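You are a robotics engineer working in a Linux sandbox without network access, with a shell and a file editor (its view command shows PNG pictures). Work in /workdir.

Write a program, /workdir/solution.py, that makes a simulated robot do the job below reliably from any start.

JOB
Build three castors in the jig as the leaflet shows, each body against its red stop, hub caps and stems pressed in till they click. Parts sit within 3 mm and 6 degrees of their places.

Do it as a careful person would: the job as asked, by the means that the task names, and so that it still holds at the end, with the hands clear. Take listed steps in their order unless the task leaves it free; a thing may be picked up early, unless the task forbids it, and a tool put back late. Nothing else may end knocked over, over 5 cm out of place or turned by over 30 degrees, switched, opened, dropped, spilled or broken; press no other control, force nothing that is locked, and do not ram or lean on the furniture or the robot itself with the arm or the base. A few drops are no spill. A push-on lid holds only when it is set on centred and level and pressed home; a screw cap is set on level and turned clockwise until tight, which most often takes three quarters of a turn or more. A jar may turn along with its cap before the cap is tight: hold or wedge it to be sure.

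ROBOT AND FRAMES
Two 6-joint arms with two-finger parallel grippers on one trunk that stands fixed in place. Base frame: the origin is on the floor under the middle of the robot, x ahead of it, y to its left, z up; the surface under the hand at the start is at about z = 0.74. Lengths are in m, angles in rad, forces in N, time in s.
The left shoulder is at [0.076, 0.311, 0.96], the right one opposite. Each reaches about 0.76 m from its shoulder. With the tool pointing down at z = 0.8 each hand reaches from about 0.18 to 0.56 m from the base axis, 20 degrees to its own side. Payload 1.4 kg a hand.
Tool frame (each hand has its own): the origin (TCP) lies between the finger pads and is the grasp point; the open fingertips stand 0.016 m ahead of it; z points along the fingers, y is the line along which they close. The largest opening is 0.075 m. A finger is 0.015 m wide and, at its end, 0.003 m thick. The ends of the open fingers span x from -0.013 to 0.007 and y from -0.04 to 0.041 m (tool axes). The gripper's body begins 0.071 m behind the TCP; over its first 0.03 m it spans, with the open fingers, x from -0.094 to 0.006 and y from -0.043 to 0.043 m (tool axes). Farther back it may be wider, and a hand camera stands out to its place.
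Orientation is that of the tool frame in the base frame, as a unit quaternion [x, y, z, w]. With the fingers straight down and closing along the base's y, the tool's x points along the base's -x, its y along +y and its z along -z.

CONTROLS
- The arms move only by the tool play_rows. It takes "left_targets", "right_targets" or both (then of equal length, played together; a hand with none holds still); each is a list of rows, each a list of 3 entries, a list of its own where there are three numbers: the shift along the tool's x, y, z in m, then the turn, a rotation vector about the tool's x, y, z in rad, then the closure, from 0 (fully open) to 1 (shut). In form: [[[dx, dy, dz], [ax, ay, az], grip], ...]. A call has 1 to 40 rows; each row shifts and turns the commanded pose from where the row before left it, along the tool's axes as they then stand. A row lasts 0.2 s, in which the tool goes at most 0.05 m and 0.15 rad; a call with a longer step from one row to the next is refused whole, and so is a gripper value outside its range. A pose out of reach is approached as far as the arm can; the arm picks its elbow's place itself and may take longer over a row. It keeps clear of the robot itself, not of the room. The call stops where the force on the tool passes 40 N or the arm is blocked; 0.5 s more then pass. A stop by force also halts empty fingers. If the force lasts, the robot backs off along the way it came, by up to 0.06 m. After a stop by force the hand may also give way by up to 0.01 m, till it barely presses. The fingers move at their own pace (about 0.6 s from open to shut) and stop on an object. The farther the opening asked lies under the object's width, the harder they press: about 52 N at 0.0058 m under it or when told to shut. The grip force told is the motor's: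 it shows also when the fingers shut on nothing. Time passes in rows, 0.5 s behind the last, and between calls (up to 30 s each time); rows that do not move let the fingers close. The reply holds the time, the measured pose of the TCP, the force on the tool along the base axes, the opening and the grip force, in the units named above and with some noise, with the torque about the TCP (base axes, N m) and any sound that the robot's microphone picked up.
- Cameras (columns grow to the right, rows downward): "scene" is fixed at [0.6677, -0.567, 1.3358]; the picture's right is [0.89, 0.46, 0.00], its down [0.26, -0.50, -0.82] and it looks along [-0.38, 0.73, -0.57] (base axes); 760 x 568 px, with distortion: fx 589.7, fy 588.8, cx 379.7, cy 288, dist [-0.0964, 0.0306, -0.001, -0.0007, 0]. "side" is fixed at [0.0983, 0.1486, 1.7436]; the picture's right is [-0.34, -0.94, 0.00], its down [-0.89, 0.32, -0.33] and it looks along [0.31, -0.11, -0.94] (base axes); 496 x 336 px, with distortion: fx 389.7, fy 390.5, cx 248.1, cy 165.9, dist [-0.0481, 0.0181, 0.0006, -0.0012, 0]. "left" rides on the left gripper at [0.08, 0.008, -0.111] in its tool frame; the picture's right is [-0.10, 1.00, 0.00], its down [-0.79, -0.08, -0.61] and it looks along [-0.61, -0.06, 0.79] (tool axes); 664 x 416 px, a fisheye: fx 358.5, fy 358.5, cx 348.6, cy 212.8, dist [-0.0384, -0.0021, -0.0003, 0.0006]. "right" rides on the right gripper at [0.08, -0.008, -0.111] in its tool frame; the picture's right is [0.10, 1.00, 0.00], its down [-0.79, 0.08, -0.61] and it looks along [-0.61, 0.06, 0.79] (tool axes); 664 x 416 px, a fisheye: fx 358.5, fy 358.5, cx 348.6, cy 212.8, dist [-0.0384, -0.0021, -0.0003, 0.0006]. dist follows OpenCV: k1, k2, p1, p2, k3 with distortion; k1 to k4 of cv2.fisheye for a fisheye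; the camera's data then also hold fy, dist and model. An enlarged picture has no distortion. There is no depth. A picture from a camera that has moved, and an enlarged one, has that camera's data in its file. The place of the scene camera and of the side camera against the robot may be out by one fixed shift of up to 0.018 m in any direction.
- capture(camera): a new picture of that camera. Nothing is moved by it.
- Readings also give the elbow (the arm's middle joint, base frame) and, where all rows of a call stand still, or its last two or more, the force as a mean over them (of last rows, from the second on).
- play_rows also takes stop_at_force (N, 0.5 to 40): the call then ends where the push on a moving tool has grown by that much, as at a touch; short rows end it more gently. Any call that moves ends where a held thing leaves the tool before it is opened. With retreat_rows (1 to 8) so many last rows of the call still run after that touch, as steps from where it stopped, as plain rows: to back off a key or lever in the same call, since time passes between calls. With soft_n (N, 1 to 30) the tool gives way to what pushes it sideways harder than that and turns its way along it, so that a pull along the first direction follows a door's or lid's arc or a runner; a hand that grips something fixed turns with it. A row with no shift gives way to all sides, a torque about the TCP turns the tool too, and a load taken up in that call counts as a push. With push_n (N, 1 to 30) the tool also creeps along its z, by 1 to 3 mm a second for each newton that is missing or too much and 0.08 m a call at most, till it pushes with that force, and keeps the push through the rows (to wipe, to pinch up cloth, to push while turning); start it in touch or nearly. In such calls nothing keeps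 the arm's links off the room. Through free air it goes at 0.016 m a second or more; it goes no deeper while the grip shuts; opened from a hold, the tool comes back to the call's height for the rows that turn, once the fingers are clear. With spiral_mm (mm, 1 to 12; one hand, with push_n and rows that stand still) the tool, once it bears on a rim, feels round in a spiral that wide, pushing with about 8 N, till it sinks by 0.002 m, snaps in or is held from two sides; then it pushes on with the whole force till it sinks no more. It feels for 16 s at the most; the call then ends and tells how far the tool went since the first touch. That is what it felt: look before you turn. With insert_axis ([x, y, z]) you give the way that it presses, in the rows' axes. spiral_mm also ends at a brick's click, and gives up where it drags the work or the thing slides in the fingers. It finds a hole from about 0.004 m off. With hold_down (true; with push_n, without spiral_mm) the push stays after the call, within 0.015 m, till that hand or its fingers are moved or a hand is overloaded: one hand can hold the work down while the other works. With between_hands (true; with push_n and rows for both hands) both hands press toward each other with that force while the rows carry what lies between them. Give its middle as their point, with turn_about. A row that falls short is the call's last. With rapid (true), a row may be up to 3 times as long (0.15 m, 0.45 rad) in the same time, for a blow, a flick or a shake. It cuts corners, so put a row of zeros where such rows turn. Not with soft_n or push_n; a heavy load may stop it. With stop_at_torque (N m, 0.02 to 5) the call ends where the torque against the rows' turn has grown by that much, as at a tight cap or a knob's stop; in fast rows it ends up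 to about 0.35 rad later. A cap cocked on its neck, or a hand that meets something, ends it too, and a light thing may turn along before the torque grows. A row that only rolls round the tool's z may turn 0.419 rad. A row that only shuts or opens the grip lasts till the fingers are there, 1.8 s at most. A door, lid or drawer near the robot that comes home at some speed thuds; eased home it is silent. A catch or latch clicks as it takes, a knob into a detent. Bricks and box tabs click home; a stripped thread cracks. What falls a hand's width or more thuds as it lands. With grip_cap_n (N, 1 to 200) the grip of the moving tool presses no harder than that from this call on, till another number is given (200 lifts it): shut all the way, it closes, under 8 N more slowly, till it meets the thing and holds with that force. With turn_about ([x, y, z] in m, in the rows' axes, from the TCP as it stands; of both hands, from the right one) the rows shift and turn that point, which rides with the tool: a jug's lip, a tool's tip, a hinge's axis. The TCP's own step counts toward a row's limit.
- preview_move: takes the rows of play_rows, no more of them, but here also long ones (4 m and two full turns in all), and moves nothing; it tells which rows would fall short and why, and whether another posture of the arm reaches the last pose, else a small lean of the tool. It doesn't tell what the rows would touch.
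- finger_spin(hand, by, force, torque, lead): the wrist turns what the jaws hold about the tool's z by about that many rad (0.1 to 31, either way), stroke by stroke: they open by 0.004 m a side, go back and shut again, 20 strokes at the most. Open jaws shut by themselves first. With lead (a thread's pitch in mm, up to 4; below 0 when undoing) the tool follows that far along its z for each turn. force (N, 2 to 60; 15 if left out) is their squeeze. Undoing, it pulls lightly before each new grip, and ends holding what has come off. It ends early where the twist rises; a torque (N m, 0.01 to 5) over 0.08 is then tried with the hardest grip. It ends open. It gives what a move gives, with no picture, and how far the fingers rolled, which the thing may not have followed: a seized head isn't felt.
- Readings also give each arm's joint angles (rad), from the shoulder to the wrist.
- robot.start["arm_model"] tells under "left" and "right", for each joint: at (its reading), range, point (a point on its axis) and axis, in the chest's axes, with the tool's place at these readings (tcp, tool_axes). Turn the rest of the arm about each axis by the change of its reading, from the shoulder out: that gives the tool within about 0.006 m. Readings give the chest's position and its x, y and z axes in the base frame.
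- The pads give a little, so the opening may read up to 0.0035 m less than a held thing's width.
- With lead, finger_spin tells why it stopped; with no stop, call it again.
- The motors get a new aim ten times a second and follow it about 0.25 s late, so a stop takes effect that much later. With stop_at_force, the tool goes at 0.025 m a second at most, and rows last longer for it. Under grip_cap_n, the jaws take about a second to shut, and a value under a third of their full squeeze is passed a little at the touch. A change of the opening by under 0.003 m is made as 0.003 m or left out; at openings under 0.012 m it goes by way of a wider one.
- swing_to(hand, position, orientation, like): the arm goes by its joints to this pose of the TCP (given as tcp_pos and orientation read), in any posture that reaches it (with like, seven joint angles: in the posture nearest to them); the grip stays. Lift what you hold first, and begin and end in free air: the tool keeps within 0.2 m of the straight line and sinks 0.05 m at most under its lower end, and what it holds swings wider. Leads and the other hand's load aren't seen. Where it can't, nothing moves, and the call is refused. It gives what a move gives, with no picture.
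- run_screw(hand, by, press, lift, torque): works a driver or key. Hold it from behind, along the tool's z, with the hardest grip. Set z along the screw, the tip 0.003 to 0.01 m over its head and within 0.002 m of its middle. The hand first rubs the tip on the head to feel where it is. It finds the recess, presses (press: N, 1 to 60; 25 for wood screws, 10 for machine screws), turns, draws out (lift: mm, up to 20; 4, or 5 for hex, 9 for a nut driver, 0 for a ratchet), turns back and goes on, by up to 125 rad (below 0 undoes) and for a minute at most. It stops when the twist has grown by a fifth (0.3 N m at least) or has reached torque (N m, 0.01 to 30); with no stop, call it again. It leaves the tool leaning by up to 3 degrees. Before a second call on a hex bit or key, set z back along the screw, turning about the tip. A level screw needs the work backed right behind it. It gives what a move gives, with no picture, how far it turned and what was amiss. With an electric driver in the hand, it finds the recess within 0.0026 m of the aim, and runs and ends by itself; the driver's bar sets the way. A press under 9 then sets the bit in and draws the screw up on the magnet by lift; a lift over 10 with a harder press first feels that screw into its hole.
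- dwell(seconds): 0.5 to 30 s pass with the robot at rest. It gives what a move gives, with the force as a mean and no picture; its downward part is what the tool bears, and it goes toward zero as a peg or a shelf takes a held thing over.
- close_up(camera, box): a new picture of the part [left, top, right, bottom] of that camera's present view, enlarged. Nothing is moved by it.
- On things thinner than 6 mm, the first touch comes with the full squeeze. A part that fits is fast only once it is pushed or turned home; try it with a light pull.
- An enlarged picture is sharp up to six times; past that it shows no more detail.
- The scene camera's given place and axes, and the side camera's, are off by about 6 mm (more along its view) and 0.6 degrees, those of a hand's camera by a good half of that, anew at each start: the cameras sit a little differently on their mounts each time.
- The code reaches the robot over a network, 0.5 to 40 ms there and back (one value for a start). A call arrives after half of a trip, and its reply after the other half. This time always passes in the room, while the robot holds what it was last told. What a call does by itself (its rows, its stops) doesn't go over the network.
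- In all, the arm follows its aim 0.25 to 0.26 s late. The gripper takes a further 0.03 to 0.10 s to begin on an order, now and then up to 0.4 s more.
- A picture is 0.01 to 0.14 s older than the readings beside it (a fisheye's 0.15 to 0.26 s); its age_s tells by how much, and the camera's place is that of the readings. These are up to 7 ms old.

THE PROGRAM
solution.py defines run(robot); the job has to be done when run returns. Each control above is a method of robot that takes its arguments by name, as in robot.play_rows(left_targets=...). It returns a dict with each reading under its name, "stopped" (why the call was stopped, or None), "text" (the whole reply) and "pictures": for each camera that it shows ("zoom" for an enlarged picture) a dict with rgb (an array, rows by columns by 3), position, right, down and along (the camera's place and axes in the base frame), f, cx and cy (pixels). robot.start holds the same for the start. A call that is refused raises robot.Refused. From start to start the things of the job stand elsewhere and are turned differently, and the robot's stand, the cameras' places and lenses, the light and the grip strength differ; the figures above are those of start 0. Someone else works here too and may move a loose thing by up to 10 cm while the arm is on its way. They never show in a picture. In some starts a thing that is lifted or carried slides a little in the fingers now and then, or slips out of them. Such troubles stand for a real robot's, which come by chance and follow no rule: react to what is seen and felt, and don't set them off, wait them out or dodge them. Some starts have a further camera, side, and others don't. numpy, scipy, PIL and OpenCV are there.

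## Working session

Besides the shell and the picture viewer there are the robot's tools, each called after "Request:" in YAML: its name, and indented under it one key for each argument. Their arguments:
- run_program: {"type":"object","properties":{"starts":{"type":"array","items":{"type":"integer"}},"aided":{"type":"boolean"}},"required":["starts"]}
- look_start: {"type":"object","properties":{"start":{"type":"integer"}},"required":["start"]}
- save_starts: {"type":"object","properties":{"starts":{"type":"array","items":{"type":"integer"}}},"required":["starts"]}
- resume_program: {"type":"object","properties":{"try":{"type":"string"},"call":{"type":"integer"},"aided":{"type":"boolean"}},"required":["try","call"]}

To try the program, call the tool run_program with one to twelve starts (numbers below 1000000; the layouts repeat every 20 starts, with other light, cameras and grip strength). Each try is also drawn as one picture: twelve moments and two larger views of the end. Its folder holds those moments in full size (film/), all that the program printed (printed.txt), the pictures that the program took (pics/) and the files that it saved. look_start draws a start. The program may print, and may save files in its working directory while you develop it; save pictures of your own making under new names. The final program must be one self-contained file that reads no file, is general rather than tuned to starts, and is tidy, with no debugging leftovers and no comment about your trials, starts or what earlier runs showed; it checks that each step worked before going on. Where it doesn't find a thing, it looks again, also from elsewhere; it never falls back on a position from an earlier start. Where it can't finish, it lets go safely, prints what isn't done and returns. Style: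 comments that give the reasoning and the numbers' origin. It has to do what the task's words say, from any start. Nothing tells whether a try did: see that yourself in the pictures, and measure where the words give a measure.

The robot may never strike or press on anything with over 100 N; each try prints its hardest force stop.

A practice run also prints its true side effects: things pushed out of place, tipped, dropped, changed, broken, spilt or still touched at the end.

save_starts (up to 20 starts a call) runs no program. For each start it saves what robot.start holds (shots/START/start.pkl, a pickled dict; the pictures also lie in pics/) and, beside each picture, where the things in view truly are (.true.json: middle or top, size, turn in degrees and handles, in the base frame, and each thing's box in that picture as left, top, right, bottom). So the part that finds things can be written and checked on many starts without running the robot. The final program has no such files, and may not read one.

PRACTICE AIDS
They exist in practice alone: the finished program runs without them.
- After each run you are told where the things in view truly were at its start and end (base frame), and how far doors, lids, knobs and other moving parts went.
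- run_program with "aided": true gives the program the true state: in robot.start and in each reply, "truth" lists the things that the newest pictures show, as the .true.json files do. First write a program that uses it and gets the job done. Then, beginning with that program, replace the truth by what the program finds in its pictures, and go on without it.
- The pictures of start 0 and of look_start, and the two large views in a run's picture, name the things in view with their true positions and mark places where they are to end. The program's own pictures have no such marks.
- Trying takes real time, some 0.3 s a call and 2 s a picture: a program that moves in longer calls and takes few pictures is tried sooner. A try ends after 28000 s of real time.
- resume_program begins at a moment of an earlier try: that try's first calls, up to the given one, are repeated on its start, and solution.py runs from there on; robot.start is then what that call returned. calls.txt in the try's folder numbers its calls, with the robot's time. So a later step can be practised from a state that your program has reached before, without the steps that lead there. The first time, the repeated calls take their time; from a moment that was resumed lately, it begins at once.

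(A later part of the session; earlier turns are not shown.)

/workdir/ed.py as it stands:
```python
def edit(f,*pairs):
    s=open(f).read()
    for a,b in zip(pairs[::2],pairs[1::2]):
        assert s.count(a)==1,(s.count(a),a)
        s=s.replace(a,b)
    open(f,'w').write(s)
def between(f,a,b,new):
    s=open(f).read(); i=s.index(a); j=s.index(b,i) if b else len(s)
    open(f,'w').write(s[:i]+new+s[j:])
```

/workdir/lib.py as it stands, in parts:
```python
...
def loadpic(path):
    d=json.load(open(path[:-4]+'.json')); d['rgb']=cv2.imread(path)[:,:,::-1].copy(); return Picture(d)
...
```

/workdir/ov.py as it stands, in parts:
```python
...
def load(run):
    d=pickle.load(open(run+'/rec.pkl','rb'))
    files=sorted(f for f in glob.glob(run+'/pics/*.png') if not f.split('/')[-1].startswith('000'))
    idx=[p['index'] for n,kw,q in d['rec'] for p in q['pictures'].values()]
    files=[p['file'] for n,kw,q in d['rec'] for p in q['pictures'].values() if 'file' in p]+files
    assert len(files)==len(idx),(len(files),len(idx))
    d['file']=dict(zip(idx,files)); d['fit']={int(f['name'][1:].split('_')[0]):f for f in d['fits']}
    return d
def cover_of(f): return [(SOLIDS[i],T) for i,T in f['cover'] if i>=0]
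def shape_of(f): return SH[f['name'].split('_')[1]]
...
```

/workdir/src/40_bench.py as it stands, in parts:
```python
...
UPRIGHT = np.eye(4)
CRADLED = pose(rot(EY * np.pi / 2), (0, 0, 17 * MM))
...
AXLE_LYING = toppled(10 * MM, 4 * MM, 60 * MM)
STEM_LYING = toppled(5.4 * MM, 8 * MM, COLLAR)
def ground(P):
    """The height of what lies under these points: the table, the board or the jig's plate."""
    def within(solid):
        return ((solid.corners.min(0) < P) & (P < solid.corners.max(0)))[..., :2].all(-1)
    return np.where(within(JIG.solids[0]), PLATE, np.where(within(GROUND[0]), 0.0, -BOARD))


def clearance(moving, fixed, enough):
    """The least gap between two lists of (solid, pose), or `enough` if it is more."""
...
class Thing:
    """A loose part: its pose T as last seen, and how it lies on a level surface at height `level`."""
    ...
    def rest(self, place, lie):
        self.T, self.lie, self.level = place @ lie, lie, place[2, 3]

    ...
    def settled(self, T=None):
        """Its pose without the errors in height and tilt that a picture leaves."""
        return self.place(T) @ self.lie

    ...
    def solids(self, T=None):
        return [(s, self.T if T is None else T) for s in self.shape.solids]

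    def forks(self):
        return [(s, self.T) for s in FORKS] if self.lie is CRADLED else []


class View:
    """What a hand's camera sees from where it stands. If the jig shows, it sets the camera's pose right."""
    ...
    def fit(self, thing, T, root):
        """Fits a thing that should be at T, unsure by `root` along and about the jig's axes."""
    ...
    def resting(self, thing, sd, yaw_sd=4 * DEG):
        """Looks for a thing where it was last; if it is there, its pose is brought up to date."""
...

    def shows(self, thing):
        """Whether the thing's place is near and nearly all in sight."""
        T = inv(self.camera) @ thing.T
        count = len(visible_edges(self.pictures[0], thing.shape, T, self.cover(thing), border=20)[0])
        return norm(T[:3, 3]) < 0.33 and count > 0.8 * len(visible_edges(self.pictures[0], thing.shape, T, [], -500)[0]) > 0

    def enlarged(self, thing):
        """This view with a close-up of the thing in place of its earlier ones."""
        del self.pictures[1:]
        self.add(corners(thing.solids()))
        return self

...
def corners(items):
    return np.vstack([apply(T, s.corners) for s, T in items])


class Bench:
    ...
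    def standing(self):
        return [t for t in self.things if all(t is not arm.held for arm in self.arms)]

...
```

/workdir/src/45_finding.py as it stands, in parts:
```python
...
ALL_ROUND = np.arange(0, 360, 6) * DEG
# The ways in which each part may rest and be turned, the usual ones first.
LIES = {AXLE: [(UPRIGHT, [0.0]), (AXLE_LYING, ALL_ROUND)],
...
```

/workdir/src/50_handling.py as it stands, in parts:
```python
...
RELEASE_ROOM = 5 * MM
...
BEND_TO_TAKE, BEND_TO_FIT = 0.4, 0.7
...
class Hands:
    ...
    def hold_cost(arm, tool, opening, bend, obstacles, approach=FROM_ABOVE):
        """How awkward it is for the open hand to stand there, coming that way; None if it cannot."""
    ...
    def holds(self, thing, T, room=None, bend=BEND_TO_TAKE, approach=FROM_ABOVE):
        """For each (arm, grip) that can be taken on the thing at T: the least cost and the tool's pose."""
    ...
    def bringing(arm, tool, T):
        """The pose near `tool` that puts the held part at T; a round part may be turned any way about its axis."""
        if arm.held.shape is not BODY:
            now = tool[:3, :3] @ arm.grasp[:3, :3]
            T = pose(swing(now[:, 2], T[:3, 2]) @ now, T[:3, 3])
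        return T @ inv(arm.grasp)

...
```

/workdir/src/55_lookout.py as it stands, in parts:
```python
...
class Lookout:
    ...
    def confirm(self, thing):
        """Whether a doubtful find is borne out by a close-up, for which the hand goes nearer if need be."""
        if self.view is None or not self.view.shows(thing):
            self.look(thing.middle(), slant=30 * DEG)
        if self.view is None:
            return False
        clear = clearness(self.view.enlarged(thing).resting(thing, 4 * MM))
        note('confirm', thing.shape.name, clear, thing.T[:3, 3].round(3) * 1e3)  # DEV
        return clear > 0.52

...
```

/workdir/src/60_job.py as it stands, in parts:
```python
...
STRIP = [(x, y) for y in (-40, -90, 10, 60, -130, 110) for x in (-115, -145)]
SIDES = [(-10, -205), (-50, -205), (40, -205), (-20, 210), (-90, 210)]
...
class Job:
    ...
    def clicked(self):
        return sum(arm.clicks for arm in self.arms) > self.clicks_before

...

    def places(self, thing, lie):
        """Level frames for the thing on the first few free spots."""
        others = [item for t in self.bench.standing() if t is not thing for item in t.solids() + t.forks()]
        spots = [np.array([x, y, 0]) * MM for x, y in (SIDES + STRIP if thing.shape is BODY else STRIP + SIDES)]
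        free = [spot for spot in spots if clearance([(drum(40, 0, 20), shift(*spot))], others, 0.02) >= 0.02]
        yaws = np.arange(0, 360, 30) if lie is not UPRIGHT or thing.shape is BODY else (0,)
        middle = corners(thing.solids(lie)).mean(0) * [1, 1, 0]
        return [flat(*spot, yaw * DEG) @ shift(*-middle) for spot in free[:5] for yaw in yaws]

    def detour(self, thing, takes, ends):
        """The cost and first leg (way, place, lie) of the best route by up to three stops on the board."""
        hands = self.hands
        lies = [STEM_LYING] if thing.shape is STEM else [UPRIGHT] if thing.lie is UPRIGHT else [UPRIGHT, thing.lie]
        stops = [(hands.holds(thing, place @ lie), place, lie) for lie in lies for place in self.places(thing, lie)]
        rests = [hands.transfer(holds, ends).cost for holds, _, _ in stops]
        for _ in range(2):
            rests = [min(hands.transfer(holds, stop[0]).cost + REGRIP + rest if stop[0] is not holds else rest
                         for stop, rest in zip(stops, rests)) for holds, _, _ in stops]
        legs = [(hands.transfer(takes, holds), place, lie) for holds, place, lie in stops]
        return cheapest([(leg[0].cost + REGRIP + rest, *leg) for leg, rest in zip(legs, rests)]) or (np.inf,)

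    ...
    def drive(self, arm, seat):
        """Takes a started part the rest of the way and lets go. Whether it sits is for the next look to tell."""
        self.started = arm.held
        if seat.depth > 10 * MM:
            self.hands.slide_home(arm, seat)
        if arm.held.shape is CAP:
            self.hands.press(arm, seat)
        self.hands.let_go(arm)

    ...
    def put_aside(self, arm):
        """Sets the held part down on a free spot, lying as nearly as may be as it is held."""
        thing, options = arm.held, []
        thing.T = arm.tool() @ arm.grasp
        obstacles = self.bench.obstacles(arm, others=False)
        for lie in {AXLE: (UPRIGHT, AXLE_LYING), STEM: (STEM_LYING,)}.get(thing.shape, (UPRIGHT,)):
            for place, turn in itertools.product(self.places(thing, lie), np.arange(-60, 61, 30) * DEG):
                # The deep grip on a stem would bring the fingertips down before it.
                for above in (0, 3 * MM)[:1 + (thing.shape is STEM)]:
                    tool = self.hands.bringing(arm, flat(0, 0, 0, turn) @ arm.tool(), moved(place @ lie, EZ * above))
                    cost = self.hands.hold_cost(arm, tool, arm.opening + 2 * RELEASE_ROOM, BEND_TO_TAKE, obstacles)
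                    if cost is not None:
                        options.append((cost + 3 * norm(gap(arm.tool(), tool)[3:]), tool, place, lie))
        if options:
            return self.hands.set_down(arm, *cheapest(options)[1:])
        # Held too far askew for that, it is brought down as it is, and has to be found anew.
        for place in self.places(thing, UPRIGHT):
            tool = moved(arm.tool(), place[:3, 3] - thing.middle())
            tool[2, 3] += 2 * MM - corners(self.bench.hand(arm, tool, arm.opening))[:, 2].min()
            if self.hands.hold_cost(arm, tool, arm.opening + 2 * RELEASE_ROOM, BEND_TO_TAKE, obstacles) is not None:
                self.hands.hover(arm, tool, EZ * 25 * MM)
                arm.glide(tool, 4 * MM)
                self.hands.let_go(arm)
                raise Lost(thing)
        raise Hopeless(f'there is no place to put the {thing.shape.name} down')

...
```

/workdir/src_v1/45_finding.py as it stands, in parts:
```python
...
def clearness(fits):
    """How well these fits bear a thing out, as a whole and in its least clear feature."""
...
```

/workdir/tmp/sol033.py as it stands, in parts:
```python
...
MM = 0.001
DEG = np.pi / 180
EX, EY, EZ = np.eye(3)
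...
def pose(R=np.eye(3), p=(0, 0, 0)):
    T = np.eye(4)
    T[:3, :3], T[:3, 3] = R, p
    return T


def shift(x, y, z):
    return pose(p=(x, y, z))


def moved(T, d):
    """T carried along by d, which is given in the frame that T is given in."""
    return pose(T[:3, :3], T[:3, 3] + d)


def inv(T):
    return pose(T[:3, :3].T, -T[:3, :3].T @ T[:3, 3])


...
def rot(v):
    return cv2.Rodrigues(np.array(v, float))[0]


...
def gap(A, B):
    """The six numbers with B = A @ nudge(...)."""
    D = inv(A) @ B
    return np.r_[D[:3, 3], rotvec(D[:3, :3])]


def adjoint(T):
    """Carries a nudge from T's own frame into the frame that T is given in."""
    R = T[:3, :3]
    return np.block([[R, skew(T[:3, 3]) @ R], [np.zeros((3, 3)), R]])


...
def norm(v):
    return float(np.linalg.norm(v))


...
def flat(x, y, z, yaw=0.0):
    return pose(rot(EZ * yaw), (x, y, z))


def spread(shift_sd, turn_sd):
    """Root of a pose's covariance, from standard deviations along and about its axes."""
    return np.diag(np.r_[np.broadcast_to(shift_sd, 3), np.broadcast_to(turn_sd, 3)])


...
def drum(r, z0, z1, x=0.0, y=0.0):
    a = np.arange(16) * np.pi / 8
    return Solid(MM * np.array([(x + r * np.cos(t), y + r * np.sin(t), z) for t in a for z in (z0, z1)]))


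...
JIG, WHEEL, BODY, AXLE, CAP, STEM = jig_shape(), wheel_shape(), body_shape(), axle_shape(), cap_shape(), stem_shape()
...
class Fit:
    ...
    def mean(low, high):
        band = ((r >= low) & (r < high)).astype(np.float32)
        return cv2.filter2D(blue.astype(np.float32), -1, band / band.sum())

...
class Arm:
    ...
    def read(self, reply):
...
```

```bash
cd /workdir && cat > e.py <<'EOF'
from ed import *
edit('src/40_bench.py',
"""    def shows(self, thing):
""","""    def anyhow(self, thing):
        \"\"\"The same for a thing whose lie is in doubt, by a close-up. A long one that lies flat may be
        mistaken along its axis or end for end, and whatever has fallen may lean on an edge.\"\"\"
        T, middle = thing.settled(), thing.middle()
        if abs(T[2, 2]) < 0.7:
            doubts = [flat(*T[:2, 2] * along * MM, 0, turn) for along in range(-24, 25, 8) for turn in (0, np.pi)]
        else:
            doubts = [np.eye(4)] + [pose(rot(rot(EZ * way * DEG) @ EX * 11 * DEG), EZ * 4 * MM) for way in range(0, 360, 45)]
        starts = [shift(*middle) @ doubt @ shift(*-middle) @ T for doubt in doubts]
        del self.pictures[1:]
        self.add(corners([item for start in starts for item in thing.solids(start)]))
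        level = self.resting(thing, 4 * MM)
        if clearness(level) > 0.62:
            return level
        free = max((self.fit(thing, start, spread(3 * MM, 4 * DEG)) for start in starts), key=clearness)
        free = self.fit(thing, free.seen, spread(2 * MM, 3 * DEG))
        if clearness(free) < clearness(level) + 0.08:
            return level
        thing.T = free.seen
        thing.level = float(ground(thing.middle()))
        level = self.resting(thing, 2 * MM)
        if clearness(free) < clearness(level) + 0.08:
            return level
        thing.rest(thing.place(free.seen), inv(thing.place(free.seen)) @ free.seen)
        return free

    def shows(self, thing):
""")
edit('src/55_lookout.py',"clearness(self.view.enlarged(thing).resting(thing, 4 * MM))","clearness(self.view.anyhow(thing))")
edit('src/45_finding.py',
"""# The ways in which each part may rest and be turned, the usual ones first.""","""# The ways in which each part may rest and be turned, the usual ones first.""")
edit('src/60_job.py',
"""        lies = [STEM_LYING] if thing.shape is STEM else [UPRIGHT] if thing.lie is UPRIGHT else [UPRIGHT, thing.lie]
        stops = [(hands.holds(thing, place @ lie), place, lie) for lie in lies for place in self.places(thing, lie)]
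""","""        stops = [(hands.holds(thing, place @ lie), place, lie) for place, lie in self.places(thing)]
""",
"""        for lie in {AXLE: (UPRIGHT, AXLE_LYING), STEM: (STEM_LYING,)}.get(thing.shape, (UPRIGHT,)):
            for place, turn in itertools.product(self.places(thing, lie), np.arange(-60, 61, 30) * DEG):
                # The deep grip on a stem would bring the fingertips down before it.
                for above in (0, 3 * MM)[:1 + (thing.shape is STEM)]:
                    tool = self.hands.bringing(arm, flat(0, 0, 0, turn) @ arm.tool(), moved(place @ lie, EZ * above))
                    cost = self.hands.hold_cost(arm, tool, arm.opening + 2 * RELEASE_ROOM, BEND_TO_TAKE, obstacles)
                    if cost is not None:
                        options.append((cost + 3 * norm(gap(arm.tool(), tool)[3:]), tool, place, lie))
""","""        # The deep grip on a stem would bring the fingertips down before it.
        heights = (0, 3 * MM) if thing.shape is STEM else (0,)
        for (place, lie), turn, above in itertools.product(self.places(thing), np.arange(-60, 61, 30) * DEG, heights):
            tool = self.hands.bringing(arm, flat(0, 0, 0, turn) @ arm.tool(), moved(place @ lie, EZ * above))
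            cost = self.hands.hold_cost(arm, tool, arm.opening + 2 * RELEASE_ROOM, BEND_TO_TAKE, obstacles)
            if cost is not None:
                options.append((cost + 3 * norm(gap(arm.tool(), tool)[3:]), tool, place, lie))
""",
"""        for place in self.places(thing, UPRIGHT):
            tool = moved(arm.tool(), place[:3, 3] - thing.middle())
""","""        for spot in self.free_spots(thing):
            tool = moved(arm.tool(), spot - thing.middle())
""",
"        if arm.held.shape is CAP:\n","        if arm.held.shape is CAP and not self.clicked():\n")
between('src/60_job.py',"    def places(self, thing, lie):","    def detour(",
'''    def free_spots(self, thing):
        others = [item for t in self.bench.standing() if t is not thing for item in t.solids() + t.forks()]
        spots = [np.array([x, y, 0]) * MM for x, y in (SIDES + STRIP if thing.shape is BODY else STRIP + SIDES)]
        return [spot for spot in spots if clearance([(drum(40, 0, 20), shift(*spot))], others, 0.02) >= 0.02][:5]

    def places(self, thing):
        """The ways to set the thing down on a free spot, each as a level frame and a lie."""
        lies = {AXLE: (UPRIGHT, AXLE_LYING), STEM: (STEM_LYING,)}.get(thing.shape, (UPRIGHT,))
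        return [(flat(*spot, yaw) @ shift(*-corners(thing.solids(lie)).mean(0)[:2], 0), lie)
                for lie in lies for spot in self.free_spots(thing)
                for yaw in (np.arange(0, 360, 30) * DEG if lie is not UPRIGHT or thing.shape is BODY else [0])]

''')
EOF
python3 e.py && ./build.sh x0 && cat > t3.py <<'EOF'
"""re-run the confirming fits of a run with View.anyhow on the recorded pictures"""
exec(open('/workdir/ov.py').read().split("if __name__")[0])
def note(*a): pass
class FakeView(View):
    def __init__(s,d,f):
        s.pictures=[loadpic(d['file'][i]) for i in f['pics']]; s.all=list(s.pictures); s.camera=f['camera']; s.f=f
        s.cov=adjoint(s.camera)@spread(0.5*MM,0.1*DEG)**2@adjoint(s.camera).T
    def add(s,close): s.pictures=list(s.all)
    def cover(s,but=None,jig=True): return cover_of(s.f)
for r in sys.argv[1:]:
    d=load(r); L=open(r+'/log.txt').read().split('\n'); first=None
    for i,l in enumerate(L):
        w=l.split()
        if len(w)>2 and w[1]=='jig': first=None
        if len(w)>2 and w[1]=='fit' and first is None: first=int(w[2][1:].split('_')[0])
        if len(w)>2 and w[1]=='confirm' and float(w[3])<0.6:
            f=d['fit'][first]; v=FakeView(d,f); T=f['camera']@f['guess']; sh=shape_of(f)
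            lie=UPRIGHT if T[2,2]>0.7 else AXLE_LYING if sh is AXLE else CRADLED if abs(T[2,2])<0.01 else STEM_LYING
            t=Thing(sh,T@inv(lie),lie); t0=time.time(); g=v.anyhow(t)
            print(r[-2:],l[:48].ljust(48),'-> %.2f'%clearness(g),(t.middle()*1e3).round(1),t.T[:3,2].round(2),'custom' if t.lie is not lie else '','%.1fs'%(time.time()-t0))
EOF
python3 t3.py runs/033_start44 runs/033_start41 | cut -c1-130
```

```text
44 205 confirm body 0.38 [ -71. -118.    2.]        -> 0.69 [ -79.2 -127.2   14.3] [-0.18 -0.02  0.98] custom 1.8s
44 206 confirm body 0.39 [ -71. -118.    2.]        -> 0.67 [ -79.  -127.4   14.1] [-0.18 -0.02  0.98] custom 1.8s
44 207 confirm body 0.11 [-84. -98.   0.]           -> 0.11 [ -76.6 -107.7    9. ] [-0.  0.  1.]  1.4s
44 270 confirm body 0.36 [ -68. -118.    3.]        -> 0.69 [ -79.  -127.7   14. ] [-0.17 -0.04  0.98] custom 1.7s
44 271 confirm body 0.40 [ -68. -118.    3.]        -> 0.63 [ -78.3 -127.7   14. ] [-0.17 -0.04  0.98] custom 2.1s
44 274 confirm body 0.12 [-128. -423.   -8.]        -> 0.12 [-114.9 -415.7    0.5] [-0.  0.  1.]  1.6s
44 293 confirm body 0.37 [ -69. -120.    1.]        -> 0.71 [ -79.2 -127.7   14.2] [-0.17 -0.04  0.98] custom 1.9s
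44 294 confirm body 0.26 [ -69. -120.    1.]        -> 0.58 [ -79.8 -126.3   13.8] [-0.17 -0.04  0.98] custom 2.0s
44 297 confirm body 0.00 [-226.   27.   -8.]        -> 0.00 [-218.7   17.3    0.5] [-0. -0.  1.]  0.0s
44 300 confirm body 0.00 [-225.  -14.  -11.]        -> 0.00 [-218.2  -23.8    0.5] [-0. -0.  1.]  0.1s
44 319 confirm body 0.37 [ -71. -117.    3.]        -> 0.69 [ -78.9 -127.7   13.9] [-0.17 -0.04  0.98] custom 2.0s
44 322 confirm body 0.20 [ 42. 358.  -8.]           -> 0.20 [ 32.3 351.2   0.5] [-0.  0.  1.]  1.4s
44 325 confirm body 0.38 [ -71. -117.    3.]        -> 0.69 [ -78.6 -127.7   14.5] [-0.17 -0.04  0.98] custom 1.9s
44 328 confirm body 0.12 [-120. -423.   -8.]        -> 0.13 [-108.6 -416.     0.5] [-0.  0.  1.]  1.3s
44 332 confirm body 0.10 [ 45. 343.  -8.]           -> 0.08 [ 46.8 359.    0.5] [-0.  0.  1.]  1.5s
41  47 confirm axle 0.33 [  74. -392.    2.]        -> 0.47 [  71.4 -372.1    4.7] [ 0.1   0.99 -0.1 ] custom 1.6s
41  48 confirm axle 0.28 [  70. -399.   -2.]        -> 0.62 [  76.2 -360.1    0.7] [ 0.02 -0.99 -0.11]  1.4s
41  49 confirm axle 0.44 [  75. -317.    3.]        -> 0.60 [  75.6 -360.3    1.2] [ 0.02 -0.99 -0.11]  1.3s
41  67 confirm axle 0.09 [160. 340. -10.]           -> 0.11 [160.4 340.4  23.2] [-0.  0.  1.]  1.2s
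41  68 confirm axle 0.12 [143. 342. -10.]           -> 0.10 [143.4 341.6  23.2] [-0.  0.  1.]  1.3s
41  71 confirm axle 0.34 [-137.  293.   -0.]        -> 0.34 [-136.7  292.6   31.7] [-0. -0.  1.]  1.1s
41  75 confirm axle 0.30 [ -41. -383.    2.]        -> 0.29 [ -58.5 -395.5    2.4] [ 0.9   0.42 -0.11]  2.2s
41  79 confirm axle 0.18 [ 86. 322.   1.]           -> 0.26 [115.9 317.6   1.3] [ 0.97 -0.23 -0.1 ]  1.6s
41  80 confirm axle 0.09 [132. 341.   1.]           -> 0.08 [163.7 341.3   1.3] [ 0.99 -0.03 -0.1 ]  1.7s
41 100 confirm axle 0.31 [ -67. -380.   -9.]        -> 0.31 [ -66.9 -380.2   23.2] [-0.  0.  1.]  1.3s
41 103 confirm axle 0.03 [-230. -316.   -8.]        -> 0.11 [-223.7 -317.5   24.7] [ 0.27 -0.02  0.96]  1.8s
41 104 confirm axle 0.18 [-222. -383.    2.]        -> 0.12 [-221.8 -351.8    1.3] [-0.02  0.99 -0.1 ]  1.5s
41 107 confirm axle 0.30 [  65. -393.    1.]        -> 0.33 [  66.5 -362.2    1.3] [ 0.13  0.99 -0.1 ]  1.4s
41 110 confirm axle 0.10 [-232. -399.    2.]        -> 0.20 [-234.6 -388.     8.7] [ 0.02  1.   -0.04] custom 1.7s
41 179 confirm axle 0.06 [  67. -391.   -9.]        -> 0.25 [  70.  -396.2   29.8] [-0.18 -0.12  0.98] custom 1.8s
41 180 confirm axle 0.32 [  72. -394.    3.]        -> 0.50 [  73.1 -363.6    1.4] [ 0.06  1.   -0.03] custom 1.9s
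41 183 confirm axle 0.24 [-110. -403.    0.]        -> 0.31 [ -65.6 -396.9   -3.1] [-0.95 -0.22 -0.2 ]  2.0s
41 184 confirm axle 0.14 [ -22. -355.    2.]        -> 0.25 [ -41.1 -378.5    1.1] [ 0.65  0.73 -0.2 ] custom 2.0s
41 202 confirm axle 0.09 [161. 340. -10.]           -> 0.07 [161.1 339.6  23.2] [-0.  0.  1.]  1.2s
41 205 confirm axle 0.10 [-229.  158.   -8.]        -> 0.08 [-228.9  157.6   23.2] [-0. -0.  1.]  1.3s
41 208 confirm axle 0.14 [132. 342.  -9.]           -> 0.02 [131.8 342.3  23.2] [-0.  0.  1.]  1.2s
41 211 confirm axle 0.13 [-224.  213.    1.]        -> 0.15 [-224.   181.8    1.3] [ 0.  -1.  -0.1]  1.5s
41 214 confirm axle 0.38 [ 75. 310.   2.]           -> 0.42 [ 98.8 309.6  10.4] [ 1.  -0.  -0.1]  1.6s
41 215 confirm axle 0.09 [132. 342.   2.]           -> 0.09 [162.6 341.9   1.3] [ 0.99 -0.1  -0.1 ]  1.6s
41 234 confirm axle 0.00 [-229. -320.   -8.]        -> 0.14 [-232.2 -317.    27. ] [0.14 0.15 0.98] custom 1.7s
41 239 confirm axle 0.34 [ -67. -378.   -9.]        -> 0.32 [ -67.2 -378.4   23.2] [0. 0. 1.]  1.2s
41 242 confirm axle 0.15 [-221. -385.    1.]        -> 0.14 [-221.2 -353.5    1.3] [-0.04  0.99 -0.1 ]  1.4s
41 245 confirm axle 0.38 [  65. -392.    2.]        -> 0.38 [  65.3 -361.5    1.3] [ 0.11  0.99 -0.1 ]  1.3s
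41 246 confirm axle 0.41 [  72. -316.    1.]        -> 0.58 [  76.2 -360.1    0.2] [ 0.02 -0.99 -0.1 ]  1.7s
```

```bash
cd /workdir && ls src && wc -l src/* solution.py && cat build.sh && python3 -c "import ast;ast.parse(open('solution.py').read())" && tail -5 solution.py
```

```text
00_head.py
10_shapes.py
20_vision.py
25_search.py
30_arm.py
40_bench.py
45_finding.py
50_handling.py
55_lookout.py
60_job.py
   104 src/00_head.py
   261 src/10_shapes.py
   201 src/20_vision.py
    49 src/25_search.py
   361 src/30_arm.py
   290 src/40_bench.py
    93 src/45_finding.py
   440 src/50_handling.py
   135 src/55_lookout.py
   322 src/60_job.py
  2322 solution.py
  4578 total
#!/bin/sh
# build.sh [experiment]  |  build.sh final
if [ "$1" = final ]; then cat src/*.py | grep -v '# DEV$' > solution.py
else cat src/*.py dev/hooks.py dev/$1.py > solution.py; fi
python3 -m py_compile solution.py
            q=dict(q); q['pictures']={c:dict(p,file=f,rgb=cv2.imread(f)[:,:,::-1].copy()) for (c,p),f in zip(q['pictures'].items(),self.files)}
            return q
        return call
main=run
run=wrapped(main)
```

```bash
cd /workdir && cat src/55_lookout.py
```

```text
# ---------------------------------------------------------------- looking round

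COUNTS = {WHEEL: 6, BODY: 3, CAP: 3, STEM: 3, AXLE: 3}
# Where each hand looks to see its half of the bench: x and y in mm, azimuth and slant in degrees.
ROUND = {'right': ((-110, -300, 30, 15), (60, -300, -20, 25), (-40, -170, 0, 10)),
         'left': ((-110, -60, -30, 10), (90, -40, 20, 30), (90, 210, -20, 20), (-100, 210, 20, 5))}


class Lookout:
    """Finds the jig and the parts with the hands' cameras."""

    def __init__(self, robot, bench, hands):
        self.robot, self.bench, self.hands = robot, bench, hands
        self.view = None

    def glimpses(self):
        """The pictures of the start, and then new ones from either hand, turned this way and that."""
        yield self.robot.start['pictures']
        for outward, arm in itertools.product((0, -25, 25), self.bench.arms):
            arm.get_in_step()
            arm.follow([arm.linkage.drawn_in(outward * DEG)])
            yield arm.call('capture', camera=arm.side)['pictures']

    def locate_jig(self):
        """A first guess of the jig's place from whichever camera shows it best."""
        for pictures in self.glimpses():
            fits = [(find_jig(p, p.read_pose), p) for p in map(Picture, pictures.values())]
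            fit, picture = max(fits, key=lambda f: f[0].share**2 * f[0].count)
            if fit.share > 0.5:
                break
        else:
            raise Trouble('the jig is not to be seen')
        T = picture.read_pose @ fit.T
        jig = flat(*T[:2, 3], TABLE_Z + BOARD, heading(T[:3, 0]))
        for arm in self.bench.arms:
            arm.calibration = Calibration(arm.linkage, inv(jig) @ arm.chest, arm.calibration.mount)

    def viewpoint(self, arm, target, distance, azimuth=0.0, slant=15 * DEG):
        """Cost and angles of a pose that shows the target in the clear band over the fingertips, about as wished."""
        sight = np.array([-np.sin(20 * DEG), 0, np.cos(20 * DEG)])
        obstacles = self.bench.obstacles(arm, others=False)
        options = []
        for turn, tilt in itertools.product(np.arange(-120, 121, 15) * DEG, np.arange(-30, 51, 8) * DEG):
            R = rot(EZ * turn) @ rot(-EY * tilt) @ FINGERS_DOWN
            tool = pose(R, target - R @ (sight * distance + arm.calibration.mount[:3, 3]))
            a = arm.solve(tool, 0.15)
            if a is not None and arm.linkage.off_body(a) > 15 * MM:
                options.append((wrap(turn - azimuth)**2 + 6 * (tilt + 20 * DEG - slant)**2, a, tool))
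        for cost, a, tool in sorted(options, key=lambda o: o[0]):
            if tool[2, 3] > 0.11 and clearance(self.bench.hand(arm, tool, WIDEST), obstacles, 0.025) >= 0.025:
                return cost, a
        return np.inf, None

    def look(self, target, azimuth=0.0, slant=25 * DEG, distance=0.27, arms=None):
        """A view of the target from the hand that suits best, or None. Shut, the fingers hide least."""
        options = [(*self.viewpoint(arm, target, distance, azimuth, slant), arm) for arm in arms or self.bench.arms]
        _, a, arm = min(options, key=lambda o: o[0] + 0.6 * (o[2] is not self.hands.working))
        if a is None:
            return None
        self.hands.use(arm)
        self.bench.travel(arm, a, 0.0)
        self.view = View(self.bench, arm)
        return self.view

    def calibrate(self, arm):
        """Finds the camera's place on the hand by the fingers, and the arm's errors by the jig."""
        self.hands.use(arm)
        calibration, own = arm.calibration, np.sign(arm.linkage.foot[1])
        for target in ((-0.03, 0, 0), (-0.06, own * 0.08, 0), (-0.1, own * 0.15, 0)):
            a = self.viewpoint(arm, np.array(target), 0.30, slant=25 * DEG)[1]
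            if a is None:
                continue
            self.bench.travel(arm, a, WIDEST)
            view = View(self.bench, arm)
            view.pictures.append(view.take(apply(view.camera @ inv(calibration.mount), OPEN_FINGERS.samples[:, :3])))
            mount = calibration.mount
            fingers = Fit(view.pictures, OPEN_FINGERS, inv(mount), adjoint(mount) @ spread(3.5 * MM, 0.3 * DEG))
            jig = find_jig(view.pictures[0], view.pictures[0].read_pose, view.hand)
            note('fingers', view, fingers, gap(mount, inv(fingers.T)) * 1e3)  # DEV
            note('jig', view, jig)  # DEV
            if fingers.share > 0.5 and jig.share > 0.55:
                back = adjoint(fingers.T)
                calibration.sightings.clear()
                calibration.set_mount(inv(fingers.T), back @ (fingers.cov + spread(0.2 * MM, 0.1 * DEG)**2) @ back.T)
                view.anchor(jig, learn=True)
                return
        raise Trouble(f'the {arm.side} camera does not show the jig')

    def confirm(self, thing):
        """Whether a doubtful find is borne out by a close-up, for which the hand goes nearer if need be."""
        if self.view is None or not self.view.shows(thing):
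            self.look(thing.middle(), slant=30 * DEG)
        if self.view is None:
            return False
        clear = clearness(self.view.anyhow(thing))
        note('confirm', thing.shape.name, clear, thing.T[:3, 3].round(3) * 1e3)  # DEV
        return clear > 0.52

    def missing(self, shape):
        return COUNTS[shape] - sum(thing.shape is shape for thing in self.bench.things)

    def find(self, views, shapes, area=SEARCHED):
        """Adds to the bench what is missing of these shapes and shows in the views."""
        views, bench = [view for view in views if view is not None], self.bench
        for shape in shapes:
            for lie, yaws in LIES[shape]:
                doubts = 0
                for clear, thing in candidates(bench, views, shape, lie, yaws, area) if self.missing(shape) else []:
                    others = [item for other in bench.standing() for item in other.solids()]
                    if self.missing(shape) and doubts < 3 and clearance(thing.solids(), others, 0.0) > -2 * MM:
                        if clear > 0.72 or self.confirm(thing):
                            bench.things.append(thing)
                        else:
                            doubts += 1

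    def search(self, shapes, rounds=3):
        """Looks over the whole bench; while something is missing, again from other sides."""
        for turn, more in ((0, 0), (-45, 15), (45, 15))[:rounds]:
            if not any(self.missing(shape) for shape in shapes):
                break
            views = []
            for arm in self.bench.arms[::-1]:
                if not arm.calibration.sightings:
                    self.calibrate(arm)
                for x, y, azimuth, slant in ROUND[arm.side]:
                    views.append(self.look(np.array([x, y, 0]) * MM, (azimuth + turn) * DEG, (slant + more) * DEG, 0.28, [arm]))
            self.find(views, shapes)

    def search_near(self, shape, where):
        """A part that was moved or dropped is within some 12 cm of where it was."""
        x, y = np.clip(where[:2], (-0.17, -0.36), (0.15, 0.3))
        views = [self.look(np.array([x + dx, y, 0]), azimuth * DEG, slant * DEG, 0.29)
                 for dx, azimuth, slant in ((0.04, -25, 25), (-0.03, 25, 10))]
        self.find(views, [shape], np.r_[where[0] + np.array([-0.13, 0.13]), where[1] + np.array([-0.13, 0.13])])
```

```bash
cd /workdir && cat src/60_job.py
```

```text
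# ---------------------------------------------------------------- the job

# The leaflet's order, and the height at which each part ends over the board.
LEVELS = np.cumsum([NEST_FLOOR, WHEEL_HEIGHT, BODY_HEIGHT, WHEEL_HEIGHT])
AXLE_TIP = PLATE + AXLE_LENGTH
STEPS = [(AXLE, PLATE), (WHEEL, LEVELS[0]), (BODY, LEVELS[1]), (WHEEL, LEVELS[2]), (CAP, LEVELS[3] + 1.2 * MM), (STEM, None)]
IN_SOCKET = CRADLED.copy()      # lies as in its cradle, but has no forks under it
# Where parts may be set down between two grips (mm): the strip before the jig, which both arms reach, and its sides.
STRIP = [(x, y) for y in (-40, -90, 10, 60, -130, 110) for x in (-115, -145)]
SIDES = [(-10, -205), (-50, -205), (40, -205), (-20, 210), (-90, 210)]
REGRIP = 2      # the cost of such a stop


class Job:
    def __init__(self, robot):
        self.arms = [Arm(robot, side) for side in ('left', 'right')]
        self.bench = Bench(self.arms)
        self.hands = Hands(self.bench)
        self.lookout = Lookout(robot, self.bench, self.hands)
        self.castors, self.faults = [[], [], []], []
        self.started = None        # a part that was left at the nest and has yet to be seen home
        self.clicks_before, self.pushes, self.searches = 0, 0, Counter()

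    def seat(self, nest):
        """The seat for the next part of this castor."""
        castor = self.castors[nest]
        shape, level = STEPS[len(castor)]
        if shape is STEM:
            return Socket(castor[2])
        T = flat(0, (nest - 1) * PITCH, level)
        if shape is AXLE:
            return Seat(T, -EZ, NEST_FLOOR - PLATE, 1.5 * MM)
        # The first wheel is let go with the fingertips just over the ring, and sinks the last 2.5 mm.
        # The body goes down turned 4 degrees away from its stop, lest it land on it.
        seat = Seat(T, -EZ, AXLE_TIP - level, (2 if shape is WHEEL else 1.4) * MM,
                    let_go=2.5 * MM * (len(castor) == 1), turn=-4 * DEG * (shape is BODY))
        seat.target[:2] = apply(castor[0].T, EZ * AXLE_LENGTH)[:2]
        return seat

    def loose(self, shape):
        return [thing for thing in self.bench.things if thing.shape is shape and thing.nest is None]

    def clicked(self):
        return sum(arm.clicks for arm in self.arms) > self.clicks_before

    # -- getting a part within reach

    def free_spots(self, thing):
        others = [item for t in self.bench.standing() if t is not thing for item in t.solids() + t.forks()]
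        spots = [np.array([x, y, 0]) * MM for x, y in (SIDES + STRIP if thing.shape is BODY else STRIP + SIDES)]
        return [spot for spot in spots if clearance([(drum(40, 0, 20), shift(*spot))], others, 0.02) >= 0.02][:5]

    def places(self, thing):
        """The ways to set the thing down on a free spot, each as a level frame and a lie."""
        lies = {AXLE: (UPRIGHT, AXLE_LYING), STEM: (STEM_LYING,)}.get(thing.shape, (UPRIGHT,))
        return [(flat(*spot, yaw) @ shift(*-corners(thing.solids(lie)).mean(0)[:2], 0), lie)
                for lie in lies for spot in self.free_spots(thing)
                for yaw in (np.arange(0, 360, 30) * DEG if lie is not UPRIGHT or thing.shape is BODY else [0])]

    def detour(self, thing, takes, ends):
        """The cost and first leg (way, place, lie) of the best route by up to three stops on the board."""
        hands = self.hands
        stops = [(hands.holds(thing, place @ lie), place, lie) for place, lie in self.places(thing)]
        rests = [hands.transfer(holds, ends).cost for holds, _, _ in stops]
        for _ in range(2):
            rests = [min(hands.transfer(holds, stop[0]).cost + REGRIP + rest if stop[0] is not holds else rest
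                         for stop, rest in zip(stops, rests)) for holds, _, _ in stops]
        legs = [(hands.transfer(takes, holds), place, lie) for holds, place, lie in stops]
        return cheapest([(leg[0].cost + REGRIP + rest, *leg) for leg, rest in zip(legs, rests)]) or (np.inf,)

    def choose(self, shape, nest):
        """The part that is easiest to bring to the nest, and the way. If none has a good one, one is moved first."""
        hands, seat = self.hands, self.seat(nest)
        for _ in range(6):
            loose = [(t, hands.holds(t, t.settled()), hands.holds(t, seat.release(), RELEASE_ROOM, BEND_TO_FIT, seat.approach))
                     for t in self.loose(shape)]
            way, thing = min(((hands.transfer(takes, ends), t) for t, takes, ends in loose), key=lambda option: option[0].cost)
            note('ways', shape.name, nest, way.cost, way.arm and way.arm.side, len(loose))  # DEV
            # Costs over 7 come from a joint near its end or a tight squeeze between neighbours.
            route = cheapest([(*self.detour(t, takes, ends), t) for t, takes, ends in loose]) if way.cost > 7 else (np.inf,)
            if way.cost < route[0]:
                return thing, way
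            if route[0] == np.inf:
                break
            _, way, place, lie, thing = route
            note('detour', route[0], way.arm.side, thing.T[:3, 3] * 1e3, place[:3, 3] * 1e3, heading(place[:3, 0]) / DEG, lie is UPRIGHT)  # DEV
            hands.pick(thing, way)
            hands.set_down(way.arm, way.leave, place, lie)
        raise Trouble(f'no {shape.name} can be brought to the nest')

    # -- fitting a part

    def insert(self, shape, nest):
        bench, hands, castor = self.bench, self.hands, self.castors[nest]
        if not self.loose(shape) and self.searches[shape] < 2:
            self.searches[shape] += 1
            self.lookout.search([shape])
        if not self.loose(shape):
            raise Hopeless(f'no {shape.name} is to be found')
        thing, way = self.choose(shape, nest)
        hands.pick(thing, way)
        self.clicks_before, self.pushes = sum(arm.clicks for arm in self.arms), 0
        arm, seat = way.arm, self.seat(nest)
        hands.hover(arm, way.leave, seat.approach)
        view = View(bench, arm)
        view.add(hands.surroundings(arm, seat))
        hands.look_at_held(arm, view)
        if castor:
            view.resting(castor[2 if shape is STEM else 0], 0.6 * MM, 2 * DEG)
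        self.drive(arm, hands.enter(arm, self.seat(nest).seen_in(view), way.leave))

    def drive(self, arm, seat):
        """Takes a started part the rest of the way and lets go. Whether it sits is for the next look to tell."""
        self.started = arm.held
        if seat.depth > 10 * MM:
            self.hands.slide_home(arm, seat)
        if arm.held.shape is CAP and not self.clicked():
            self.hands.press(arm, seat)
        self.hands.let_go(arm)

    def look_at(self, nest, azimuth):
        return self.lookout.look(np.array([-0.015, (nest - 1) * PITCH, 0.04]), azimuth * DEG, 40 * DEG)

    def shortfall(self, nest, view):
        """How far the started part is from home, or None if the view does not show it on its way in."""
        thing, castor, seat = self.started, self.castors[nest], self.seat(nest)
        lie = IN_SOCKET if thing.shape is STEM else UPRIGHT
        view.add(corners(thing.solids(seat.T) + [item for part in castor for item in part.solids()]))
        root = spread((0.8 + 1.2 * np.abs(seat.direction)) * MM, np.array([1.5, 1.5, 4]) * DEG)
        for short in np.arange(0, max(seat.depth - 3 * MM, MM), 6 * MM):
            fit = view.fit(thing, moved(seat.T, -seat.direction * short), root)
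            off = apply(fit.seen, seat.mouth) - apply(seat.T, seat.mouth)
            short = -off @ seat.direction
            askew = norm(fit.seen[:3, 2] - seat.T[:3, 2])
            note('sitting', thing.shape.name, clearness(fit), off * 1e3, askew / DEG, gap(seat.T, fit.seen)[5] / DEG)  # DEV
            if clearness(fit) > 0.42 and norm(off + short * seat.direction) < 3.5 * MM and askew < 5 * DEG:
                # Pictures tell the height to a millimetre or so; whatever is stuck stands out by much more.
                short = short if short > 2.5 * MM else 0.0
                thing.rest(moved(seat.T, -seat.direction * short) @ inv(lie), lie)
                for part in [thing] + castor[:3:2]:
                    view.resting(part, 0.7 * MM, 3 * DEG)
                return short
        return None

    def drive_again(self, nest):
        """Takes hold of a part that is stuck on its way in, where it is."""
        thing = self.started
        holds = self.hands.holds(thing, thing.settled())
        way = self.hands.transfer(holds, holds)
        if way is NO_WAY:
            raise Trouble(f'the {thing.shape.name} cannot be taken hold of again')
        self.hands.take_hold(thing, way)
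        self.drive(way.arm, self.seat(nest))

    def advance(self, nest):
        """One try at getting the next part of this castor home. Says whether it is."""
        shape = STEPS[len(self.castors[nest])][0]
        if self.started is None:
            self.insert(shape, nest)
        thing, short = self.started, None
        for azimuth in (None, 0, -35):
            view = View(self.bench, self.hands.working) if azimuth is None else self.look_at(nest, azimuth)
            short = view and self.shortfall(nest, view)
            if short is not None:
                break
        else:
            raise Lost(thing)
        if shape is STEM:
            while self.pushes < 4 and not self.clicked():
                self.pushes += 1
                self.hands.clamp(thing, (0.6 if self.pushes % 2 else 1.5) * MM)
        elif self.pushes < 3 and (not self.clicked() if shape is CAP else short > 0):
            self.pushes += 1
            self.drive_again(nest)
            return False
        if shape in (CAP, STEM) and not self.clicked():
            self.faults.append(f'the {shape.name} of castor {nest + 1} was not heard to click')
        elif shape not in (CAP, STEM) and short > 0:
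            raise Hopeless('it sticks on its way in')
        thing.nest, self.started = nest, None
        self.castors[nest].append(thing)
        return True

    # -- when things go wrong

    def recover(self, trouble, nest):
        """Empties the hand safely, and finds again what has been lost."""
        hands, arm = self.hands, self.hands.working
        lost = trouble.thing if isinstance(trouble, Lost) else None
        arm.get_in_step()
        if arm.held is not None:
            thing, seat = arm.held, self.seat(nest)
            thing.T = arm.tool() @ arm.grasp
            off = apply(thing.T, seat.mouth) - seat.target
            if not hands.holding(arm):
                arm.held = None
                arm.rise(30 * MM)
                # A part that left the fingers over its seat may have dropped into it.
                self.started, lost = (thing, None) if norm(np.cross(off, seat.direction)) < 10 * MM else (None, thing)
            elif off @ seat.direction > 2 * MM and norm(np.cross(off, seat.direction)) < 4 * MM:
                self.started = thing
                hands.let_go(arm)
            else:
                self.started = None
                self.put_aside(arm)
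        if lost in self.bench.things:
            self.started = None if lost is self.started else self.started
            self.bench.things.remove(lost)
            self.lookout.search_near(lost.shape, lost.T[:3, 3])

    def put_aside(self, arm):
        """Sets the held part down on a free spot, lying as nearly as may be as it is held."""
        thing, options = arm.held, []
        thing.T = arm.tool() @ arm.grasp
        obstacles = self.bench.obstacles(arm, others=False)
        # The deep grip on a stem would bring the fingertips down before it.
        heights = (0, 3 * MM) if thing.shape is STEM else (0,)
        for (place, lie), turn, above in itertools.product(self.places(thing), np.arange(-60, 61, 30) * DEG, heights):
            tool = self.hands.bringing(arm, flat(0, 0, 0, turn) @ arm.tool(), moved(place @ lie, EZ * above))
            cost = self.hands.hold_cost(arm, tool, arm.opening + 2 * RELEASE_ROOM, BEND_TO_TAKE, obstacles)
            if cost is not None:
                options.append((cost + 3 * norm(gap(arm.tool(), tool)[3:]), tool, place, lie))
        if options:
            return self.hands.set_down(arm, *cheapest(options)[1:])
        # Held too far askew for that, it is brought down as it is, and has to be found anew.
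        for spot in self.free_spots(thing):
            tool = moved(arm.tool(), spot - thing.middle())
            tool[2, 3] += 2 * MM - corners(self.bench.hand(arm, tool, arm.opening))[:, 2].min()
            if self.hands.hold_cost(arm, tool, arm.opening + 2 * RELEASE_ROOM, BEND_TO_TAKE, obstacles) is not None:
                self.hands.hover(arm, tool, EZ * 25 * MM)
                arm.glide(tool, 4 * MM)
                self.hands.let_go(arm)
                raise Lost(thing)
        raise Hopeless(f'there is no place to put the {thing.shape.name} down')

    def add_part(self, nest):
        trouble, self.started = None, None
        for _ in range(12):
            try:
                if trouble is not None:
                    self.recover(trouble, nest)
                trouble = None
                if self.advance(nest):
                    return
            except Hopeless:
                raise
            except Trouble as new:
                note('TROUBLE', repr(new))  # DEV
                trouble, arm = new, self.hands.working
                self.hands.failures[arm, arm.grip] += 0.3 if isinstance(new, Lost) else 1
        raise Hopeless(str(trouble or 'it does not stay in its place'))

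    # -- the whole

    def build(self):
        self.lookout.locate_jig()
        self.hands.park(self.arms[0])
        self.lookout.search(list(COUNTS))
        for step, (shape, _) in enumerate(STEPS):
            for nest, castor in enumerate(self.castors):
                if len(castor) == step:
                    try:
                        self.add_part(nest)
                        note('DONE', shape.name, nest, self.hands.working.reply['time_s'])  # DEV
                    except Hopeless as trouble:
                        self.faults.append(f'castor {nest + 1} lacks its {shape.name} and all after it: {trouble}')
                        self.empty_hands()

    def swung(self, nest):
        """How far a finished castor's body has swung off its stop, told by the stem's middle; None if unseen.

        The dark body shows badly between its wheels, the steel stem well."""
        stem, axle = self.castors[nest][-1], flat(0, (nest - 1) * PITCH, LEVELS[1])
        home = axle @ STEM_IN_BODY
        swinging = np.r_[np.cross(EZ, home[:3, 3] - axle[:3, 3]), EZ] * 4 * DEG
        for azimuth in (0, -35, 35):
            view = self.look_at(nest, azimuth)
            if view is not None:
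                view.add(corners(stem.solids(home) + self.castors[nest][2].solids()))
                fit = view.fit(stem, home, np.c_[spread(0.8 * MM, 0.7 * DEG), swinging])
                off = apply(fit.seen, EZ * STEM_LENGTH / 2) - apply(home, EZ * STEM_LENGTH / 2)
                note('off stop', clearness(fit), off * 1e3, heading(fit.seen[:3, 2]) / DEG)  # DEV
                if clearness(fit) > 0.5:
                    stem.rest(fit.seen @ inv(IN_SOCKET), IN_SOCKET)
                    return off[1]
        return None

    def inspect(self):
        """Work on one castor may have swung the body of its neighbour; the vice draws it back to its stop."""
        for nest, castor in enumerate(self.castors):
            for tries_left in (2, 1, 0) if len(castor) == len(STEPS) else ():
                off = self.swung(nest)
                # With the body on its stop, the play leaves up to 1.7 mm; the task allows 3 mm.
                if off is not None and off < 2.3 * MM:
                    break
                if off is None or not tries_left:
                    self.faults.append(f'the body of castor {nest + 1} is not seen to be against its stop')
                    break
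                self.hands.clamp(castor[-1], 0.6 * MM)

    def empty_hands(self):
        for arm in self.arms:
            if arm.held is not None and self.hands.holding(arm):
                with suppress(Lost):
                    self.put_aside(arm)
            arm.held = None

    def withdraw(self):
        if self.hands.working is not None:
            self.hands.park(self.hands.working)


def run(robot):
    job = Job(robot)
    for stage in (job.build, job.inspect, job.empty_hands, job.withdraw):
        try:
            stage()
        except Trouble as trouble:
            job.faults.append(str(trouble))
    for fault in job.faults:
        print('Not done:', fault)
```

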